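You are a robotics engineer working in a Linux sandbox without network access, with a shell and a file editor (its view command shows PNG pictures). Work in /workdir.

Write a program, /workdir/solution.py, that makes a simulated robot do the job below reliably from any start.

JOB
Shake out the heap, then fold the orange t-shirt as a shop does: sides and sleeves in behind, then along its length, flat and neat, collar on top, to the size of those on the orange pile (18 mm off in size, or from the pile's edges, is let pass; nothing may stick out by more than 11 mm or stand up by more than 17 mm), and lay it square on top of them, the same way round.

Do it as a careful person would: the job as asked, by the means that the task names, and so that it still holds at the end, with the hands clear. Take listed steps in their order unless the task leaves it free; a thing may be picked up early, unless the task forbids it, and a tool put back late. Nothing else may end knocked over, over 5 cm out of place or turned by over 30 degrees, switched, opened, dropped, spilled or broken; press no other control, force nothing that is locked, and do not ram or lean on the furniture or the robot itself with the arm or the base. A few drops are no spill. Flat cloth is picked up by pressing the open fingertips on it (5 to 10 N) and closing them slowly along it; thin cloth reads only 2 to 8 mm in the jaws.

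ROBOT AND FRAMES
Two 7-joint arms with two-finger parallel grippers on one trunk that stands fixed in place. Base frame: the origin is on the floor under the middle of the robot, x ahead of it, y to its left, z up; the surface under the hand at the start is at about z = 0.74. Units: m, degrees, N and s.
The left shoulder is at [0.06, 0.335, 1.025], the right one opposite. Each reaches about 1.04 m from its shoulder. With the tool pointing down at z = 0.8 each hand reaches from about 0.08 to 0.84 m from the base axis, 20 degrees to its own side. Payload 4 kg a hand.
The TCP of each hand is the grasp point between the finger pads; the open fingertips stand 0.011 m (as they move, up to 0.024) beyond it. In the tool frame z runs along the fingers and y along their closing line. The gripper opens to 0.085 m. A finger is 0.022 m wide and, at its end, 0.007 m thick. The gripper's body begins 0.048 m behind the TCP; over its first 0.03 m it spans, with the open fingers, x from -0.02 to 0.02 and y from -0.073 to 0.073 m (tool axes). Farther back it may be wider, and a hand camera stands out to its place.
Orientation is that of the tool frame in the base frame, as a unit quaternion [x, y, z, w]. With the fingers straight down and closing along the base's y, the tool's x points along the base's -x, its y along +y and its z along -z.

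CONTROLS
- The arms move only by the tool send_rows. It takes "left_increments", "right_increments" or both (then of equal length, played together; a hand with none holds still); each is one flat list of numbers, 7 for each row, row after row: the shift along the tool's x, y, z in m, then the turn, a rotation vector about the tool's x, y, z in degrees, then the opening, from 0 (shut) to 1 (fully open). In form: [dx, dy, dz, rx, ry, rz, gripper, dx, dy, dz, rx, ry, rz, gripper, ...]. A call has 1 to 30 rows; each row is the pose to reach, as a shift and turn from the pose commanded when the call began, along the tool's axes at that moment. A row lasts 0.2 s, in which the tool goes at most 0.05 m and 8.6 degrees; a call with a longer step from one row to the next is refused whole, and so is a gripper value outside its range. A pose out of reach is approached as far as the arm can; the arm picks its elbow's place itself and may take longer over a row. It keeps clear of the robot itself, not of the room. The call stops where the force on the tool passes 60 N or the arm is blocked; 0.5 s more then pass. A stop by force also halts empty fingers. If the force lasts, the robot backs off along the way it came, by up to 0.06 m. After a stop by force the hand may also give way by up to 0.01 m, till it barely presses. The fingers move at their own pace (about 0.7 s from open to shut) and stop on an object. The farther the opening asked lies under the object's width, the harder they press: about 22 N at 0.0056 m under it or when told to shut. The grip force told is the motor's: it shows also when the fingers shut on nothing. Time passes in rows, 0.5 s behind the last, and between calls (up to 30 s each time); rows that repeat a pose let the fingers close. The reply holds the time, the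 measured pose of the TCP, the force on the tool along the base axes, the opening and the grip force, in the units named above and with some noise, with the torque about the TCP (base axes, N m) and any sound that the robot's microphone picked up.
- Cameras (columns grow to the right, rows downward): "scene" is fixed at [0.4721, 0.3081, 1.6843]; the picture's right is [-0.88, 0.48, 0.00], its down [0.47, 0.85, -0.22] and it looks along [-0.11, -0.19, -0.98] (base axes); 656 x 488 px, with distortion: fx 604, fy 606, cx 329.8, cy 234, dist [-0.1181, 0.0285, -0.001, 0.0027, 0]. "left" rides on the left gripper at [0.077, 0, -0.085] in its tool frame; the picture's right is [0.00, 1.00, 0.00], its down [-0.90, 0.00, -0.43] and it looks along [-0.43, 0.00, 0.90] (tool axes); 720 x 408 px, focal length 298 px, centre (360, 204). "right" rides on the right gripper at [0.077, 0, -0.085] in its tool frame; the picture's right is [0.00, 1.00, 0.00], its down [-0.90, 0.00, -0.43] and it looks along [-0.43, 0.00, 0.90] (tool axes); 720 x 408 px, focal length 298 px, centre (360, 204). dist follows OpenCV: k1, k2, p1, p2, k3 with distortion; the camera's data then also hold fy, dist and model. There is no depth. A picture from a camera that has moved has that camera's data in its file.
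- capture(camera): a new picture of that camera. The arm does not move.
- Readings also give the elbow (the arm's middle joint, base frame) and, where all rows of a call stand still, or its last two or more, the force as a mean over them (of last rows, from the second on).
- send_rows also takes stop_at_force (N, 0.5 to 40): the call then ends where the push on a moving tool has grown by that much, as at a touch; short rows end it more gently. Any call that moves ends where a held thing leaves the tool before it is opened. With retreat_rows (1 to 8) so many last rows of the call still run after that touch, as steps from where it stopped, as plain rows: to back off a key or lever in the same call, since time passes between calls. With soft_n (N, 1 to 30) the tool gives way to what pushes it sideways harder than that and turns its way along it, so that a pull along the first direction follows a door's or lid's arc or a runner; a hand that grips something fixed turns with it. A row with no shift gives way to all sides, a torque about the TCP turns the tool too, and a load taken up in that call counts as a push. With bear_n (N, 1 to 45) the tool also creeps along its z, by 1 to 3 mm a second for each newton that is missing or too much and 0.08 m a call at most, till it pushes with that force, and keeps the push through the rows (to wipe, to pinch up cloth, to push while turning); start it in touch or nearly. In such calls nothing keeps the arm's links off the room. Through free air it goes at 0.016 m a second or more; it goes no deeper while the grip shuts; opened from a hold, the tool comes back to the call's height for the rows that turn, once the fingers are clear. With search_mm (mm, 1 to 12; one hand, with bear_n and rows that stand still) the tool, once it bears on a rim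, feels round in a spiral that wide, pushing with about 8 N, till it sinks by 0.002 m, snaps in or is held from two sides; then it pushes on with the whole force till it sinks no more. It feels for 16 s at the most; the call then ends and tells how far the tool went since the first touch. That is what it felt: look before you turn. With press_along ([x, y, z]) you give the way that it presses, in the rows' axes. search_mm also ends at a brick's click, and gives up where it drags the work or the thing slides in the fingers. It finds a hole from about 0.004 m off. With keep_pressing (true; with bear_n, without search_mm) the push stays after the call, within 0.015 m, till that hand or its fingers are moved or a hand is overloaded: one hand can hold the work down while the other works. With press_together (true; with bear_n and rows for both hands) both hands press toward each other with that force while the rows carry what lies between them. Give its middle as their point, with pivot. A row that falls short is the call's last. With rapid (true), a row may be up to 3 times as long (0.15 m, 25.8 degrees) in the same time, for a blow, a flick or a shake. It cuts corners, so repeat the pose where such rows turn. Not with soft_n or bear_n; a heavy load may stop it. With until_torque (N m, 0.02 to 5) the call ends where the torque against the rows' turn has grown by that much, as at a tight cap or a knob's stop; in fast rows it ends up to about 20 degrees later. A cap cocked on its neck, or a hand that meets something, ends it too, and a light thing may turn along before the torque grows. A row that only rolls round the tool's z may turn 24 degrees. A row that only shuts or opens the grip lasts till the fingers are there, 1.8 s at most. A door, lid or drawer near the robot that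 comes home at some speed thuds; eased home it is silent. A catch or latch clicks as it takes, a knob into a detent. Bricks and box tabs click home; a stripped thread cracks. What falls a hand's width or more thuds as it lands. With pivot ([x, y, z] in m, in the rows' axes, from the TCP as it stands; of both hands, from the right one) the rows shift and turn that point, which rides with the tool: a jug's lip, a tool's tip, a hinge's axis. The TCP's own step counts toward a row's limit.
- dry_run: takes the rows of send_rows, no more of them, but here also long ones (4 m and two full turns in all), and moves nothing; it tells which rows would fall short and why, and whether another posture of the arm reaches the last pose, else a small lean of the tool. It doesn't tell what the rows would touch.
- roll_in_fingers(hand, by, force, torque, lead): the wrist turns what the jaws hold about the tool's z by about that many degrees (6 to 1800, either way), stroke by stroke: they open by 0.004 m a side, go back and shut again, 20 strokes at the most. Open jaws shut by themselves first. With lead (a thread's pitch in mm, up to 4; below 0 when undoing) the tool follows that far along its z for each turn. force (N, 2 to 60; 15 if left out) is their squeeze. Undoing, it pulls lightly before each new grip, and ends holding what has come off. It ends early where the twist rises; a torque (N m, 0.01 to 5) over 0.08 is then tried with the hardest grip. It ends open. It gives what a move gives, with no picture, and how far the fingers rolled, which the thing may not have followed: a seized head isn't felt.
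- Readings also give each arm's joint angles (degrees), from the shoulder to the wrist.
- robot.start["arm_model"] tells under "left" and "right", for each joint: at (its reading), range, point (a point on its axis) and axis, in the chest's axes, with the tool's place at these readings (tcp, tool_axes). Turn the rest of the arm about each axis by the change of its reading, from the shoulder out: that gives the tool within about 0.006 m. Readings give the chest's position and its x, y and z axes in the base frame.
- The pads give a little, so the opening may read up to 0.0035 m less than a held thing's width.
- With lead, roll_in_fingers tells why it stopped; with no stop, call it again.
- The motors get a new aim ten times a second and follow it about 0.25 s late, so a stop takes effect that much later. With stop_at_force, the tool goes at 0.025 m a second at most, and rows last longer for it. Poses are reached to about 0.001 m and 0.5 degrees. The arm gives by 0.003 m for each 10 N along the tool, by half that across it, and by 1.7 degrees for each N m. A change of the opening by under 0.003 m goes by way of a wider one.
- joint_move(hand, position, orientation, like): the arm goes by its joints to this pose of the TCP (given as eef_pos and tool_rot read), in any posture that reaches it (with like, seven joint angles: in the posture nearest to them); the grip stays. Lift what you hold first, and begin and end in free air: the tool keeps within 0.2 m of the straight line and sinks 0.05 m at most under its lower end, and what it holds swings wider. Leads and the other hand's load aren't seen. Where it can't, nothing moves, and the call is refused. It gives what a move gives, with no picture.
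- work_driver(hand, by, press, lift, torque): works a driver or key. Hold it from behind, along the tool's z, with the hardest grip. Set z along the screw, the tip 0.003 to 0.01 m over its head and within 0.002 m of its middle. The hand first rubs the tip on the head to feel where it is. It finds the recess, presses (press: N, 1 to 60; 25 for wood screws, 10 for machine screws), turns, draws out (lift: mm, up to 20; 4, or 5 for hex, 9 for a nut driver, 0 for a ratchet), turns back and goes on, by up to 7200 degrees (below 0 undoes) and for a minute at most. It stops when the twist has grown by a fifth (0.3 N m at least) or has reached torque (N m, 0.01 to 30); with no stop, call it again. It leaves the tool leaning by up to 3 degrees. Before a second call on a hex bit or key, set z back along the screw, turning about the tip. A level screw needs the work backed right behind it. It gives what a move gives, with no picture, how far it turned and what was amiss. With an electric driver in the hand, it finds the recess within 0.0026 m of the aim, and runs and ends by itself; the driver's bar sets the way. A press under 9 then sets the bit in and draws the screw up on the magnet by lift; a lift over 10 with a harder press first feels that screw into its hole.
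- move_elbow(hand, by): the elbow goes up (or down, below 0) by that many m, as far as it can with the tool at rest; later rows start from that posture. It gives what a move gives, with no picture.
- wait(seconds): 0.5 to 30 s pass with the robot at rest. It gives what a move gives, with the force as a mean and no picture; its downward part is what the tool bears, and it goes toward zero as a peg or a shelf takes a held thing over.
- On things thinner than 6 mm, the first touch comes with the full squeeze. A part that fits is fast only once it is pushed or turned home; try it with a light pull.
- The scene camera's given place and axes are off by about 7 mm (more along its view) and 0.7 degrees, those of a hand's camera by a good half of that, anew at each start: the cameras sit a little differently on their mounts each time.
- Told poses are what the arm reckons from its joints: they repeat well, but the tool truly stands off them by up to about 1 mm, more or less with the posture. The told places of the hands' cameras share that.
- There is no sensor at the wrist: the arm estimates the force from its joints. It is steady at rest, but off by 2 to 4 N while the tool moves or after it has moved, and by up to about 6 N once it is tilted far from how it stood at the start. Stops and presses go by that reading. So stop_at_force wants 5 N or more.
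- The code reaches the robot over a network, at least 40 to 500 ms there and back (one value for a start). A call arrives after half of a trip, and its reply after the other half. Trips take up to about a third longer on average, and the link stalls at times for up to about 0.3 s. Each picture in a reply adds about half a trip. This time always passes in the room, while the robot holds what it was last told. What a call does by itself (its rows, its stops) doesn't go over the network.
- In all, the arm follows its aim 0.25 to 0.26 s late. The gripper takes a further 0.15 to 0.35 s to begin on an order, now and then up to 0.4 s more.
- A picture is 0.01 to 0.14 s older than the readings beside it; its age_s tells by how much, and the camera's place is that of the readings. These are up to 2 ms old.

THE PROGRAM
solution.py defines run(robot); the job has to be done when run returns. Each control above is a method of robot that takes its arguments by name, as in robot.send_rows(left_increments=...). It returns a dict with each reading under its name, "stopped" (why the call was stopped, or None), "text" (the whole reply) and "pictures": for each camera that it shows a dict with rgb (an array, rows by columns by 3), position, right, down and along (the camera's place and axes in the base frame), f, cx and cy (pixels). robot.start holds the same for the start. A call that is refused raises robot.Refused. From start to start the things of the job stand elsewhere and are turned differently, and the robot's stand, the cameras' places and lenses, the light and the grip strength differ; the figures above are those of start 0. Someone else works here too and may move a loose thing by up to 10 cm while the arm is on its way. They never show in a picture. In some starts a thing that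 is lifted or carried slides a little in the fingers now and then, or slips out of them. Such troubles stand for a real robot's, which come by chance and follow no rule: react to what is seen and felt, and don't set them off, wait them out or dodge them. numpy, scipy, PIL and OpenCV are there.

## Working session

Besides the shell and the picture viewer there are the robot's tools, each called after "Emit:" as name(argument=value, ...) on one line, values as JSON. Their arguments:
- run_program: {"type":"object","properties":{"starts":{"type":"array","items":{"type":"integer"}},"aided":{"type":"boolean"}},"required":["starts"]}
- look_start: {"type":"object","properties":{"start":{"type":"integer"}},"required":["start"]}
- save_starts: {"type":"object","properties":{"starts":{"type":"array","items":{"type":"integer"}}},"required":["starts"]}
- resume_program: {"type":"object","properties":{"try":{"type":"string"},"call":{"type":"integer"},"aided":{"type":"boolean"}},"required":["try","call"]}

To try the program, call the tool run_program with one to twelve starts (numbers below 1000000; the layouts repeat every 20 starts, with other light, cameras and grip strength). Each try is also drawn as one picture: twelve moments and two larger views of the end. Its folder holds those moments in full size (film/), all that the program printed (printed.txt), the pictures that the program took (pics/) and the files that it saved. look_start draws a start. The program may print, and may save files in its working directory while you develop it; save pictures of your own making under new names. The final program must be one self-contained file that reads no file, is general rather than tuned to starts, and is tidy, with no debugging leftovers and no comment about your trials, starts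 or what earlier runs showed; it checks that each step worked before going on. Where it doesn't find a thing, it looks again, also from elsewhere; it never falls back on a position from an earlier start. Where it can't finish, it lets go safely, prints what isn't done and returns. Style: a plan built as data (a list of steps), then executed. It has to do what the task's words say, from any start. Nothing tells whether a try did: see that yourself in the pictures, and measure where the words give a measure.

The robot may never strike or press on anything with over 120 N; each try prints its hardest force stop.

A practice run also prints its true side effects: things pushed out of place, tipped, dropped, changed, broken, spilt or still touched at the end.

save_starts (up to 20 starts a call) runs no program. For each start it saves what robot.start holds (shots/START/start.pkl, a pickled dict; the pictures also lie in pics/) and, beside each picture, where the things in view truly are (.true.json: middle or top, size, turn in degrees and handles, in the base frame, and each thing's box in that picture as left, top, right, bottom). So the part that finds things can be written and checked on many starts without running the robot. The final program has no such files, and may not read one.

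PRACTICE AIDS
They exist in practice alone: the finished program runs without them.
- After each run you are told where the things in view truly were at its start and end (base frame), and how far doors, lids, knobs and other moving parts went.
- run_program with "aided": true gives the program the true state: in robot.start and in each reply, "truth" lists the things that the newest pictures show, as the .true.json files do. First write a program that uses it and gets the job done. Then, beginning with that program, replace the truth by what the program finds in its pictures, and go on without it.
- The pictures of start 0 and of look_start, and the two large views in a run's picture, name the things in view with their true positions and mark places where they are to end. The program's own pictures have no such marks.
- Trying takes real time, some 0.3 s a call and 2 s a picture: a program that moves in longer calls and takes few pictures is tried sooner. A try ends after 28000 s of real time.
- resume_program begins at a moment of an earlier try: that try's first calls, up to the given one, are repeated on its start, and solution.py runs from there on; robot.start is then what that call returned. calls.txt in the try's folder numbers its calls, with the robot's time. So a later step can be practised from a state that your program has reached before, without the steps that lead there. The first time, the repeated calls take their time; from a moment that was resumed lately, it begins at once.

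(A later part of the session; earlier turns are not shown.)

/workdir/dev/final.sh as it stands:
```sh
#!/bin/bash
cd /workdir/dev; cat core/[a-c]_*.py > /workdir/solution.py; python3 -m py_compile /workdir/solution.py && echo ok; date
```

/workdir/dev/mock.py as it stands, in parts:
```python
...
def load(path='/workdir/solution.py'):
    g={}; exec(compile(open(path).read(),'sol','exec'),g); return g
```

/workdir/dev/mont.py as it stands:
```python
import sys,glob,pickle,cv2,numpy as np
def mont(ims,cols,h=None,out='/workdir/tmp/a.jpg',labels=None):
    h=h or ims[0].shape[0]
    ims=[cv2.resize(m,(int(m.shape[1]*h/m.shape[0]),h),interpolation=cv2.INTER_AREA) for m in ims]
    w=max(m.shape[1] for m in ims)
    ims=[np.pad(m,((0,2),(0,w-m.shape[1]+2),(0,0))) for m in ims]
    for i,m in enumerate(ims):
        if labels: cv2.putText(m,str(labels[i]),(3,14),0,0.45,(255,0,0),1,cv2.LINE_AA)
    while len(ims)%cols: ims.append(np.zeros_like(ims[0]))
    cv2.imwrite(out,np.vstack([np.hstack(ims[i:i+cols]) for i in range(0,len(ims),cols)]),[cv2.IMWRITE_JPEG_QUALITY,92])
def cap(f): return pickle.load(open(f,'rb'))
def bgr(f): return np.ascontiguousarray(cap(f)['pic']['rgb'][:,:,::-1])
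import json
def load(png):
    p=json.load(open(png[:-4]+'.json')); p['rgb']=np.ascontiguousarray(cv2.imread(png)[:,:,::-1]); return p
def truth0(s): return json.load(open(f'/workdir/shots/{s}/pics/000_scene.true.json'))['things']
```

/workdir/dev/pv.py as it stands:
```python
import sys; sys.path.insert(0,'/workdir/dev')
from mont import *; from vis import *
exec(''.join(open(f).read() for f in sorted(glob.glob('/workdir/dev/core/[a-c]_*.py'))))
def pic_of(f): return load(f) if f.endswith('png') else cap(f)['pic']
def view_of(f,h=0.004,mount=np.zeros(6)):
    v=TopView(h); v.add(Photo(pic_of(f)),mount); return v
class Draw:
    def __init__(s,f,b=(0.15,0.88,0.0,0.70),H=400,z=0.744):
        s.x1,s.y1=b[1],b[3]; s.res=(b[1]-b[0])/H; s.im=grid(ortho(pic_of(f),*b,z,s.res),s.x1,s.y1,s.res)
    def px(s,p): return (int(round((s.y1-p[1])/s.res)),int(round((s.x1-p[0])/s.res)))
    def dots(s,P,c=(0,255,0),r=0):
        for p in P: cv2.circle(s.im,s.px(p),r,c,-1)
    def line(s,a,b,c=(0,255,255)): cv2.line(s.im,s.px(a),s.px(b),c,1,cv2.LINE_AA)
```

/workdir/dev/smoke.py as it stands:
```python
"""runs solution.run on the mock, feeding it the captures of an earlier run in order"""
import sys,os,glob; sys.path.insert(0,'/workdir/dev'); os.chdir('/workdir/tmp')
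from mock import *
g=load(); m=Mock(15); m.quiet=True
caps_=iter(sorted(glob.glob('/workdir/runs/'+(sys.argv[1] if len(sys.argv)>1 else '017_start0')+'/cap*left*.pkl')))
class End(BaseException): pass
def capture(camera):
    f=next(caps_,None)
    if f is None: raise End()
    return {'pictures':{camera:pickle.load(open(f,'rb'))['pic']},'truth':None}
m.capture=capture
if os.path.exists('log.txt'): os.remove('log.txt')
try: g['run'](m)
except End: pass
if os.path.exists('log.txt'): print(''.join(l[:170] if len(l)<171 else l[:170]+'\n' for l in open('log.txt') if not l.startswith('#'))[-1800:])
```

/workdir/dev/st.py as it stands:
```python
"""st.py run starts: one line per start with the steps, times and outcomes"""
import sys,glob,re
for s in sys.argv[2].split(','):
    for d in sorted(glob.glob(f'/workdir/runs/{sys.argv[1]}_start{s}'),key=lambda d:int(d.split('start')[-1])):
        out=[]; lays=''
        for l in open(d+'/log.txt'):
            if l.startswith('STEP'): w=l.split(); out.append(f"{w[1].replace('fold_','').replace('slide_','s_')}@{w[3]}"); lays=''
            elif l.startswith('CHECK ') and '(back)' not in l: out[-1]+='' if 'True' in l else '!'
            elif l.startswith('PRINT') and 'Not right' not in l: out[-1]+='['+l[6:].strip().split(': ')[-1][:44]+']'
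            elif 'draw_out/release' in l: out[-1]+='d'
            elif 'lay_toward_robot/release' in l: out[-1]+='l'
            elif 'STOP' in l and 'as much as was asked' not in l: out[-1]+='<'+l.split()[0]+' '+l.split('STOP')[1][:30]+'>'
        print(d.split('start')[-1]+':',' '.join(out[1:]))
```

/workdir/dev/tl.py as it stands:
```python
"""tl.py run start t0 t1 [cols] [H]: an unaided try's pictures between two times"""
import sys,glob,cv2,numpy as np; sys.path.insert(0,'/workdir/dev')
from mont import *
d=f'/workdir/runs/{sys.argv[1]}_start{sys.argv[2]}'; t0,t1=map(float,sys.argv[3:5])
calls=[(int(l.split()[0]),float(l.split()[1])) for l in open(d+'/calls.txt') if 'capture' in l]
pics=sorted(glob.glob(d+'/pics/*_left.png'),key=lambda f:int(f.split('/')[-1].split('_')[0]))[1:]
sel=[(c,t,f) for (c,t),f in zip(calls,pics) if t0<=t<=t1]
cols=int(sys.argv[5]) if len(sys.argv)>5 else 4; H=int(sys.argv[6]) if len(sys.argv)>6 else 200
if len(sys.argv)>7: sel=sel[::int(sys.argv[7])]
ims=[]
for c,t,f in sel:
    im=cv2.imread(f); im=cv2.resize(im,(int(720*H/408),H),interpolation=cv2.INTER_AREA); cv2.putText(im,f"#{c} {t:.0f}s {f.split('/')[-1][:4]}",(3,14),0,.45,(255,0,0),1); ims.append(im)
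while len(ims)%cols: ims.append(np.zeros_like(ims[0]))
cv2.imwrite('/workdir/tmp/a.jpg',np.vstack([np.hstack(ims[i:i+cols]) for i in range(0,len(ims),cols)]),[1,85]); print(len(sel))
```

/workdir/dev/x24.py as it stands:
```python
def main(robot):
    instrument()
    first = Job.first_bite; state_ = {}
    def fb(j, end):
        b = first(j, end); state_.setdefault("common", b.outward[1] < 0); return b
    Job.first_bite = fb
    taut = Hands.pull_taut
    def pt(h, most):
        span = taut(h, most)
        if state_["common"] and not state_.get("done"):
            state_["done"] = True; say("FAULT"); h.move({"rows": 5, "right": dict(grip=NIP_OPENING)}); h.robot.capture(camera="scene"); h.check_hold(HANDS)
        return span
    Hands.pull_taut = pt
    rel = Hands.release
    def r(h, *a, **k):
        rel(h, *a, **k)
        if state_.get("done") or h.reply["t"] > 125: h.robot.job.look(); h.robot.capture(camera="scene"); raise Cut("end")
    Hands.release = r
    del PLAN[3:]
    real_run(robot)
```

Emit:
run_program(starts=[150,156,151,157,140,149,154,145,152,158], aided=true)

```text
start 150: the program ran to its end; ended at 132 s after 63 calls; force stops 0; side effects: none; picture: runs/070_start150/film.png
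truly, at the start (base frame, m): orange t-shirt middle [0.436, 0.308, 0.776], its own corners (two of the hem, then the upper outer ends) [[0.509, 0.304, 0.743], [0.424, 0.287, 0.76], [0.42, 0.409, 0.741], [0.49, 0.231, 0.741]], the middle of its top edge [0.343, 0.356, 0.742], 17% lying open; folded orange t-shirt middle [0.421, -0.026, 0.771], turned -70.0 degrees; folded orange t-shirt middle [0.43, -0.014, 0.75], turned -73.0 degrees; grey school sock middle [0.396, 0.814, 0.748], its own corners (two of the hem, then the upper outer ends) [[0.43, 0.956, 0.749], [0.33, 0.82, 0.749], [0.406, 0.662, 0.75], [0.455, 0.69, 0.751]], the middle of its top edge [0.4, 0.842, 0.745], 100% lying open; grey school sock middle [0.312, 0.814, 0.748], its own corners (two of the hem, then the upper outer ends) [[0.347, 0.956, 0.749], [0.246, 0.82, 0.749], [0.322, 0.662, 0.75], [0.371, 0.69, 0.751]], the middle of its top edge [0.316, 0.842, 0.745], 100% lying open; sock tray middle [0.35, 0.813, 0.746], turned -90.0 degrees; pink wiping cloth middle [0.575, 0.759, 0.766], its own corners [[0.61, 0.67, 0.754], [0.599, 0.741, 0.745], [0.541, 0.881, 0.786], [0.613, 0.7, 0.777]], 24% lying open
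truly, at the end (base frame, m): orange t-shirt middle [0.521, 0.343, 0.744], its own corners (two of the hem, then the upper outer ends) [[0.778, 0.511, 0.742], [0.768, 0.179, 0.745], [0.408, 0.097, 0.752], [0.4, 0.6, 0.746]], the middle of its top edge [0.307, 0.346, 0.742], 94% lying open; shirt tub middle [0.639, -0.358, 0.775], turned -3.0 degrees; folded orange t-shirt middle [0.421, -0.026, 0.771], turned -70.0 degrees; folded orange t-shirt middle [0.43, -0.014, 0.75], turned -73.0 degrees

start 156: the program ran to its end; ended at 127 s after 60 calls; force stops 0; side effects: none; picture: runs/070_start156/film.png
truly, at the start (base frame, m): orange t-shirt middle [0.436, 0.308, 0.776], its own corners (two of the hem, then the upper outer ends) [[0.509, 0.304, 0.743], [0.424, 0.287, 0.76], [0.42, 0.409, 0.741], [0.49, 0.231, 0.741]], the middle of its top edge [0.343, 0.356, 0.742], 17% lying open; folded orange t-shirt middle [0.437, -0.046, 0.771], turned -77.0 degrees; folded orange t-shirt middle [0.447, -0.033, 0.75], turned -80.0 degrees; pink wiping cloth middle [0.575, 0.759, 0.766], its own corners [[0.61, 0.67, 0.754], [0.599, 0.741, 0.745], [0.541, 0.881, 0.786], [0.613, 0.7, 0.777]], 24% lying open
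truly, at the end (base frame, m): orange t-shirt middle [0.519, 0.311, 0.745], its own corners (two of the hem, then the upper outer ends) [[0.772, 0.485, 0.742], [0.768, 0.16, 0.75], [0.394, 0.072, 0.757], [0.363, 0.501, 0.75]], the middle of its top edge [0.306, 0.309, 0.742], 93% lying open; folded orange t-shirt middle [0.437, -0.046, 0.771], turned -77.0 degrees; shirt tub middle [0.659, -0.36, 0.775], turned -1.0 degrees; folded orange t-shirt middle [0.447, -0.033, 0.75], turned -80.0 degrees

start 151: the program ran to its end; ended at 138 s after 64 calls; force stops 0; side effects: none; picture: runs/070_start151/film.png
truly, at the start (base frame, m): orange t-shirt middle [0.436, 0.308, 0.776], its own corners (two of the hem, then the upper outer ends) [[0.509, 0.304, 0.743], [0.424, 0.287, 0.76], [0.42, 0.409, 0.741], [0.49, 0.231, 0.741]], the middle of its top edge [0.343, 0.356, 0.742], 17% lying open; folded orange t-shirt middle [0.429, -0.049, 0.771], turned -92.0 degrees; folded orange t-shirt middle [0.438, -0.048, 0.75], turned -95.0 degrees; pink wiping cloth middle [0.576, 0.758, 0.766], its own corners [[0.61, 0.67, 0.754], [0.599, 0.741, 0.745], [0.541, 0.881, 0.786], [0.614, 0.699, 0.777]], 24% lying open; grey school sock middle [0.396, 0.814, 0.748], its own corners (two of the hem, then the upper outer ends) [[0.431, 0.955, 0.749], [0.33, 0.82, 0.749], [0.406, 0.662, 0.75], [0.455, 0.69, 0.751]], the middle of its top edge [0.401, 0.842, 0.745], 100% lying open; sock tray middle [0.35, 0.813, 0.746], turned -90.0 degrees
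truly, at the end (base frame, m): orange t-shirt middle [0.52, 0.316, 0.744], its own corners (two of the hem, then the upper outer ends) [[0.777, 0.475, 0.742], [0.772, 0.137, 0.749], [0.394, 0.068, 0.749], [0.376, 0.534, 0.749]], the middle of its top edge [0.308, 0.333, 0.742], 94% lying open; shirt tub middle [0.64, -0.355, 0.775], turned 0.0 degrees; folded orange t-shirt middle [0.429, -0.049, 0.771], turned -92.0 degrees; folded orange t-shirt middle [0.438, -0.048, 0.75], turned -95.0 degrees
EXC Cut('end')

start 157: the program ran to its end; ended at 183 s after 89 calls; force stops 0; side effects: none; picture: runs/070_start157/film.png
truly, at the start (base frame, m): orange t-shirt middle [0.436, 0.308, 0.776], its own corners (two of the hem, then the upper outer ends) [[0.509, 0.304, 0.743], [0.424, 0.287, 0.76], [0.42, 0.409, 0.741], [0.49, 0.231, 0.741]], the middle of its top edge [0.343, 0.356, 0.742], 17% lying open; folded orange t-shirt middle [0.418, -0.062, 0.771], turned -96.0 degrees; folded orange t-shirt middle [0.427, -0.065, 0.75], turned -98.0 degrees
truly, at the end (base frame, m): orange t-shirt middle [0.511, 0.307, 0.745], its own corners (two of the hem, then the upper outer ends) [[0.774, 0.465, 0.742], [0.758, 0.155, 0.743], [0.356, 0.109, 0.746], [0.364, 0.474, 0.746]], the middle of its top edge [0.301, 0.315, 0.742], 89% lying open; folded orange t-shirt middle [0.418, -0.062, 0.771], turned -96.0 degrees; shirt tub middle [0.64, -0.355, 0.775], turned 0.0 degrees; folded orange t-shirt middle [0.427, -0.065, 0.75], turned -98.0 degrees
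EXC Cut('end')

start 140: the program ran to its end; ended at 171 s after 76 calls; force stops 0; side effects: none; picture: runs/070_start140/film.png
truly, at the start (base frame, m): orange t-shirt middle [0.486, 0.308, 0.776], its own corners (two of the hem, then the upper outer ends) [[0.559, 0.304, 0.743], [0.474, 0.287, 0.76], [0.47, 0.409, 0.741], [0.54, 0.231, 0.741]], the middle of its top edge [0.393, 0.356, 0.742], 17% lying open; folded orange t-shirt middle [0.448, -0.059, 0.771], turned -80.0 degrees; folded orange t-shirt middle [0.459, -0.047, 0.75], turned -82.0 degrees
truly, at the end (base frame, m): orange t-shirt middle [0.543, 0.317, 0.743], its own corners (two of the hem, then the upper outer ends) [[0.805, 0.486, 0.742], [0.795, 0.143, 0.742], [0.417, 0.062, 0.75], [0.397, 0.501, 0.744]], the middle of its top edge [0.326, 0.323, 0.742], 95% lying open; folded orange t-shirt middle [0.448, -0.059, 0.771], turned -80.0 degrees; folded orange t-shirt middle [0.459, -0.047, 0.75], turned -82.0 degrees; shirt tub middle [0.689, -0.362, 0.775], turned -1.0 degrees
EXC Cut('end')

start 149: the program ran to its end; ended at 180 s after 89 calls; force stops 0; side effects: none; picture: runs/070_start149/film.png
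truly, at the start (base frame, m): orange t-shirt middle [0.436, 0.308, 0.776], its own corners (two of the hem, then the upper outer ends) [[0.509, 0.304, 0.743], [0.424, 0.287, 0.76], [0.42, 0.409, 0.741], [0.49, 0.231, 0.741]], the middle of its top edge [0.343, 0.356, 0.742], 17% lying open; folded orange t-shirt middle [0.399, -0.084, 0.771], turned -84.0 degrees; folded orange t-shirt middle [0.411, -0.076, 0.75], turned -87.0 degrees
truly, at the end (base frame, m): orange t-shirt middle [0.52, 0.254, 0.744], its own corners (two of the hem, then the upper outer ends) [[0.77, 0.438, 0.742], [0.78, 0.107, 0.749], [0.372, 0.057, 0.744], [0.379, 0.44, 0.746]], the middle of its top edge [0.307, 0.244, 0.742], 91% lying open; folded orange t-shirt middle [0.401, -0.089, 0.771], turned -82.0 degrees; shirt tub middle [0.627, -0.362, 0.775], turned -1.0 degrees; folded orange t-shirt middle [0.413, -0.078, 0.75], turned -85.0 degrees
EXC Cut('end')

start 154: the program ran to its end; ended at 125 s after 65 calls; force stops 0; side effects: none; picture: runs/070_start154/film.png
truly, at the start (base frame, m): orange t-shirt middle [0.536, 0.258, 0.776], its own corners (two of the hem, then the upper outer ends) [[0.609, 0.254, 0.743], [0.524, 0.237, 0.76], [0.52, 0.359, 0.741], [0.59, 0.181, 0.741]], the middle of its top edge [0.443, 0.306, 0.742], 17% lying open; folded orange t-shirt middle [0.543, -0.087, 0.771], turned -84.0 degrees; folded orange t-shirt middle [0.555, -0.078, 0.75], turned -86.0 degrees
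truly, at the end (base frame, m): orange t-shirt middle [0.599, 0.282, 0.744], its own corners (two of the hem, then the upper outer ends) [[0.865, 0.431, 0.742], [0.844, 0.108, 0.742], [0.48, 0.058, 0.75], [0.467, 0.505, 0.748]], the middle of its top edge [0.388, 0.3, 0.742], 93% lying open; folded orange t-shirt middle [0.543, -0.087, 0.771], turned -84.0 degrees; folded orange t-shirt middle [0.555, -0.078, 0.75], turned -86.0 degrees; shirt tub middle [0.749, -0.408, 0.775], turned -1.0 degrees

start 145: the program ran to its end; ended at 79 s after 35 calls; force stops 0; side effects: none; picture: runs/070_start145/film.png
truly, at the start (base frame, m): orange t-shirt middle [0.444, 0.322, 0.776], its own corners (two of the hem, then the upper outer ends) [[0.371, 0.326, 0.743], [0.456, 0.343, 0.76], [0.46, 0.221, 0.741], [0.39, 0.399, 0.741]], the middle of its top edge [0.537, 0.274, 0.742], 17% lying open; pink wiping cloth middle [0.576, 0.758, 0.766], its own corners [[0.61, 0.67, 0.754], [0.599, 0.741, 0.745], [0.541, 0.881, 0.786], [0.614, 0.699, 0.777]], 24% lying open; folded orange t-shirt middle [0.434, -0.054, 0.771], turned -90.0 degrees; folded orange t-shirt middle [0.442, -0.051, 0.75], turned -92.0 degrees; grey school sock middle [0.396, 0.814, 0.748], its own corners (two of the hem, then the upper outer ends) [[0.431, 0.955, 0.749], [0.33, 0.82, 0.749], [0.406, 0.662, 0.75], [0.455, 0.69, 0.751]], the middle of its top edge [0.401, 0.842, 0.745], 100% lying open; sock tray middle [0.35, 0.813, 0.746], turned -90.0 degrees; washing tray middle [0.595, 0.813, 0.757], turned -90.0 degrees; grey school sock middle [0.312, 0.814, 0.748], its own corners (two of the hem, then the upper outer ends) [[0.347, 0.955, 0.749], [0.246, 0.82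, 0.749], [0.322, 0.662, 0.75], [0.371, 0.69, 0.751]], the middle of its top edge [0.317, 0.842, 0.745], 100% lying open; blue wiping cloth middle [0.595, 0.9, 0.762], its own corners [[0.639, 0.883, 0.745], [0.583, 0.809, 0.746], [0.58, 0.938, 0.775], [0.653, 0.986, 0.757]], 24% lying open
truly, at the end (base frame, m): orange t-shirt middle [0.54, 0.254, 0.771], its own corners (two of the hem, then the upper outer ends) [[0.622, 0.321, 0.742], [0.516, 0.233, 0.744], [0.541, 0.181, 0.741], [0.4, 0.294, 0.763]], the middle of its top edge [0.614, 0.297, 0.809], 17% lying open; shirt tub middle [0.623, -0.359, 0.775], turned 2.0 degrees; folded orange t-shirt middle [0.434, -0.054, 0.771], turned -90.0 degrees; folded orange t-shirt middle [0.442, -0.051, 0.75], turned -92.0 degrees
EXC Cut('end')

start 152: the program ran to its end; ended at 77 s after 33 calls; force stops 0; side effects: none; picture: runs/070_start152/film.png
truly, at the start (base frame, m): orange t-shirt middle [0.444, 0.322, 0.776], its own corners (two of the hem, then the upper outer ends) [[0.371, 0.326, 0.743], [0.456, 0.343, 0.76], [0.46, 0.221, 0.741], [0.39, 0.399, 0.741]], the middle of its top edge [0.537, 0.274, 0.742], 17% lying open; folded orange t-shirt middle [0.414, -0.054, 0.771], turned -63.0 degrees; folded orange t-shirt middle [0.42, -0.045, 0.75], turned -66.0 degrees; pink wiping cloth middle [0.576, 0.758, 0.766], its own corners [[0.61, 0.67, 0.754], [0.599, 0.741, 0.745], [0.541, 0.881, 0.786], [0.614, 0.699, 0.777]], 24% lying open; grey school sock middle [0.396, 0.814, 0.748], its own corners (two of the hem, then the upper outer ends) [[0.431, 0.955, 0.749], [0.33, 0.82, 0.749], [0.406, 0.662, 0.75], [0.455, 0.69, 0.751]], the middle of its top edge [0.401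, 0.842, 0.745], 100% lying open
truly, at the end (base frame, m): orange t-shirt middle [0.542, 0.275, 0.771], its own corners (two of the hem, then the upper outer ends) [[0.612, 0.371, 0.742], [0.437, 0.211, 0.745], [0.575, 0.21, 0.741], [0.409, 0.31, 0.762]], the middle of its top edge [0.65, 0.293, 0.788], 19% lying open; shirt tub middle [0.64, -0.355, 0.775], turned 0.0 degrees; folded orange t-shirt middle [0.414, -0.054, 0.771], turned -63.0 degrees; folded orange t-shirt middle [0.42, -0.045, 0.75], turned -66.0 degrees
EXC Cut('end')

start 158: the program ran to its end; ended at 81 s after 40 calls; force stops 0; side effects: none; picture: runs/070_start158/film.png
truly, at the start (base frame, m): orange t-shirt middle [0.444, 0.322, 0.776], its own corners (two of the hem, then the upper outer ends) [[0.371, 0.326, 0.743], [0.456, 0.343, 0.76], [0.46, 0.221, 0.741], [0.39, 0.399, 0.741]], the middle of its top edge [0.537, 0.274, 0.742], 17% lying open; folded orange t-shirt middle [0.402, -0.089, 0.771], turned -81.0 degrees; folded orange t-shirt middle [0.413, -0.078, 0.75], turned -84.0 degrees
truly, at the end (base frame, m): orange t-shirt middle [0.593, 0.217, 0.769], its own corners (two of the hem, then the upper outer ends) [[0.424, 0.261, 0.744], [0.559, 0.141, 0.748], [0.496, 0.145, 0.749], [0.625, 0.29, 0.774]], the middle of its top edge [0.562, 0.277, 0.742], 19% lying open; folded orange t-shirt middle [0.402, -0.089, 0.771], turned -81.0 degrees; shirt tub middle [0.638, -0.357, 0.775], turned -2.0 degrees; folded orange t-shirt middle [0.413, -0.078, 0.75], turned -84.0 degrees
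EXC Cut('end')
```

```bash
cd /workdir/dev; python3 st.py 070 '*' | cut -c1-300; for s in 140 149 150 151 154 156 157; do echo -n "$s: "; grep -E "^M lay_flat" ../runs/070_start$s/log.txt | grep -o "'let': [0-9]*\|'area': \[[0-9, ]*\]" | tr '\n' ' '; grep "nip/pinch L" ../runs/070_start$s/log.txt | head -1 | cut -c1-100; done; cat sq.py | head -12 | cut -c1-160; python3 sq.py 070 140,149,150,151,154,156,157
```

```text
140: shake_out@12 lay_flat@62
145: shake_out@9[the right hand has no cloth in it.]
149: shake_out@16 lay_flat@74
150: shake_out@8 lay_flat@49[The shirt lies folded on the pile.]
151: shake_out@9 lay_flat@50
152: shake_out@9[the right hand has no cloth in it.]
154: shake_out@13 lay_flat@53[The shirt lies folded on the pile.]
156: shake_out@9 lay_flat@47[The shirt lies folded on the pile.]
157: shake_out@11 lay_flat@73
158: shake_out@9[the right hand has no cloth in it.]
140: #14 r78 t27 shake_out/nip/pinch L[0.456, 0.378, 0.769] w4.1 F9 
149: #18 r53 t30 shake_out/nip/pinch L[0.417, 0.397, 0.769] w4.4 F7 
150: 'let': 0 'area': [43, 58] #10 r36 t19 shake_out/nip/pinch L[0.414, 0.391, 0.77] w4.3 F8 
151: #11 r46 t21 shake_out/nip/pinch L[0.412, 0.389, 0.77] w4.3 F8 
154: 'let': 0 'area': [57, 53] #15 r62 t25 shake_out/nip/pinch L[0.517, 0.334, 0.769] w4.3 F9 
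156: 'let': 0 'area': [51, 35] #11 r51 t22 shake_out/nip/pinch L[0.412, 0.382, 0.769] w4.0 F8 
157: #13 r58 t26 shake_out/nip/pinch L[0.414, 0.383, 0.77] w5.2 F9 
"""sq.py run starts [regex of the preceding action] : one row per start: first look after each action"""
exec(open('/workdir/dev/pv.py').read())
import re,argparse
ap=argparse.ArgumentParser(); ap.add_argument('run'); ap.add_argument('starts'); ap.add_argument('pat',nargs='?',default='draw_out|lay_toward|lay_flat'); ap.add
a=ap.parse_args(); ims=[];lab=[]
for s in a.starts.split(','):
    for d in sorted(glob.glob(f'/workdir/runs/{a.run}_start{s}'),key=lambda d:int(d.split('start')[-1])):
        last=None; row=[]
        for l in open(d+'/log.txt'):
            m=re.search(r"(\w+)/(release|slip_off) |(\w+)/slide/slide ",l)
            if m: last=(m.group(1) or m.group(3)) if m.group(1)!='fold' else 'fold'
            m=re.match(r'#(\d+) cap (\d+) ',l)Traceback (most recent call last):
  File "/workdir/dev/sq.py", line 22, in <module>
    mont(ims,min(a.c,len(ims)),None,labels=lab)
    ~~~~^^^^^^^^^^^^^^^^^^^^^^^^^^^^^^^^^^^^^^^
  File "/workdir/dev/mont.py", line 3, in mont
    h=h or ims[0].shape[0]
           ~~~^^^
IndexError: list index out of range
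```

View /workdir/tmp/a.jpg

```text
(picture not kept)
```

```bash
cd /workdir/dev; python3 - <<'E'
import glob,pickle,cv2,numpy as np
ims=[]
for s in (140,149,150,151,154,156,157,145,152,158):
    f=sorted(glob.glob(f'/workdir/runs/070_start{s}/cap*left*.pkl'))
    f=[x for x in f][-1]
    im=cv2.resize(pickle.load(open(f,'rb'))['pic']['rgb'][...,::-1],(318,180),interpolation=cv2.INTER_AREA); cv2.putText(im,str(s),(3,14),0,.5,(255,0,0),1); ims.append(im)
row=[]
for s in (145,152,158):
    f=sorted(glob.glob(f'/workdir/runs/070_start{s}/cap*scene*.pkl'))[0]
    im=cv2.resize(pickle.load(open(f,'rb'))['pic']['rgb'][...,::-1],(318,180),interpolation=cv2.INTER_AREA); ims.append(im)
ims+=[0*ims[0]]*2
cv2.imwrite('/workdir/tmp/a.jpg',np.vstack([np.hstack(ims[i:i+5]) for i in (0,5,10)]))
E
for s in 140 149 150 151 154 156 157; do echo -n "$s: "; grep -c "pull_taut" ../runs/070_start$s/log.txt; done; grep -A8 FAULT ../runs/070_start145/log.txt | cut -c1-170;  grep let_go ../runs/070_start145/log.txt | cut -c1-170
```

```text
140: 2
149: 2
150: 1
151: 1
154: 1
156: 1
157: 2
FAULT
#25 r289 t59 spread/lay_toward_robot/pt R[0.56, 0.082, 1.255] w38.0 F3 
#26 cap 5 scene spread/lay_toward_robot/pt open 0.12 top 1.253
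PRINT shake_out: the right hand has no cloth in it.
PRINT Not right yet: shake out the heap.
#27 r301 t62 succeeds/take_stock/let_go R[0.56, 0.082, 1.255] w38.0 F4 
#28 r306 t62 take_stock/let_go/ease R[0.56, 0.082, 1.255] w38.0 F4 E[0.19, -0.17, 1.39] 
#29 r322 t65 succeeds/take_stock/let_go R[0.468, -0.263, 1.015] w38.0 F2 
#30 r363 t71 succeeds/take_stock/let_go L[0.41, 0.269, 0.789] w4.5 F1 
#27 r301 t62 succeeds/take_stock/let_go R[0.56, 0.082, 1.255] w38.0 F4 
#28 r306 t62 take_stock/let_go/ease R[0.56, 0.082, 1.255] w38.0 F4 E[0.19, -0.17, 1.39] 
#29 r322 t65 succeeds/take_stock/let_go R[0.468, -0.263, 1.015] w38.0 F2 
#30 r363 t71 succeeds/take_stock/let_go L[0.41, 0.269, 0.789] w4.5 F1 
#31 r378 t74 let_go/r/release L[0.404, 0.3, 0.879] w38.0 F1 
#35 cap 7 scene take_stock/let_go/r open 0.17 top 0.833
    self.let_go()
  File "solution.py", line 1123, in let_go
```

View /workdir/tmp/a.jpg

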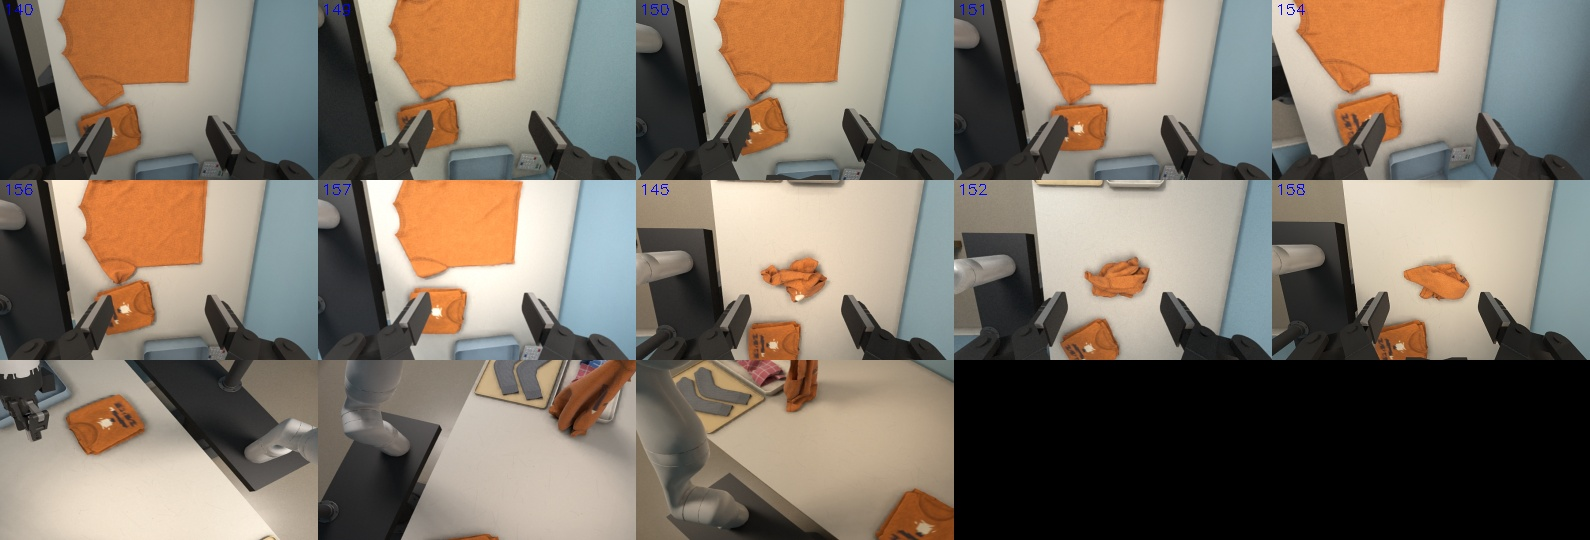

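```bash
cd /workdir/dev; sh final.sh; awk '{ if (length($0)>130) c++ } END {print c+0, NR}' /workdir/solution.py; grep -n "say(\|dbg\|pickle\|open(" /workdir/solution.py; timeout 300 python3 smoke.py 069_start126 2>&1 | tail -4 | cut -c1-200; cp /workdir/solution.py sol_071.py; diff sol_069.py sol_071.py
```

```text
ok
0 1253
The shirt lies folded on the pile.
378a379,381
>     def bulk_at(self, tip):
>         return np.sum(np.linalg.norm(self.points - tip, axis=1) < 0.06)
> 
806c809
<         """One of the shirt's ends; close by the pile, its left one; on the pile, its middle."""
---
>         """The shirt's slimmer, left or right end; close by the pile, its leftmost point; on the pile, its middle."""
808,809c811,813
<             outline = self.shirt.outline
<             for tip in self.shirt.ends()[end], *outline[np.argsort(-outline[:, 1])]:
---
>             outline, (right, left) = self.shirt.outline, self.shirt.ends()
>             ends = {"right": right, "left": left, "slimmer": min(right, left, key=self.shirt.bulk_at)}
>             for tip in ends[end], *outline[np.argsort(-outline[:, 1])]:
866c870
<         for end in 0, 1, 1, 0, 1:
---
>         for end in "slimmer", "left", "left", "right", "left":
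1105c1109
<         """Lays down in the lane whatever hangs from a hand, and takes the open hands out of the way."""
---
>         """Takes the open hands out of the way. What hangs from a hand is lifted clear and laid down in the lane."""
1115,1116c1119,1121
<             path = [(max(along, -0.03), across, 0.2 if along > 0.3 else 0.52),
<                     (0.3, -0.08, 0.52), (0.4, -0.08, 0.35), (0.2, -0.08, 0.03)]
---
>             far_and_low = along > 0.36 and hands.tip(hand)[2] < TABLE + 0.2
>             lifted = (along, across, 0.2) if far_and_low else (np.clip(along, -0.03, 0.36), across, 0.62)
>             path = lifted, (0.3, -0.08, 0.62), (0.4, -0.08, 0.35), (0.2, -0.08, 0.03)
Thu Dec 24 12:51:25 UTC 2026
```

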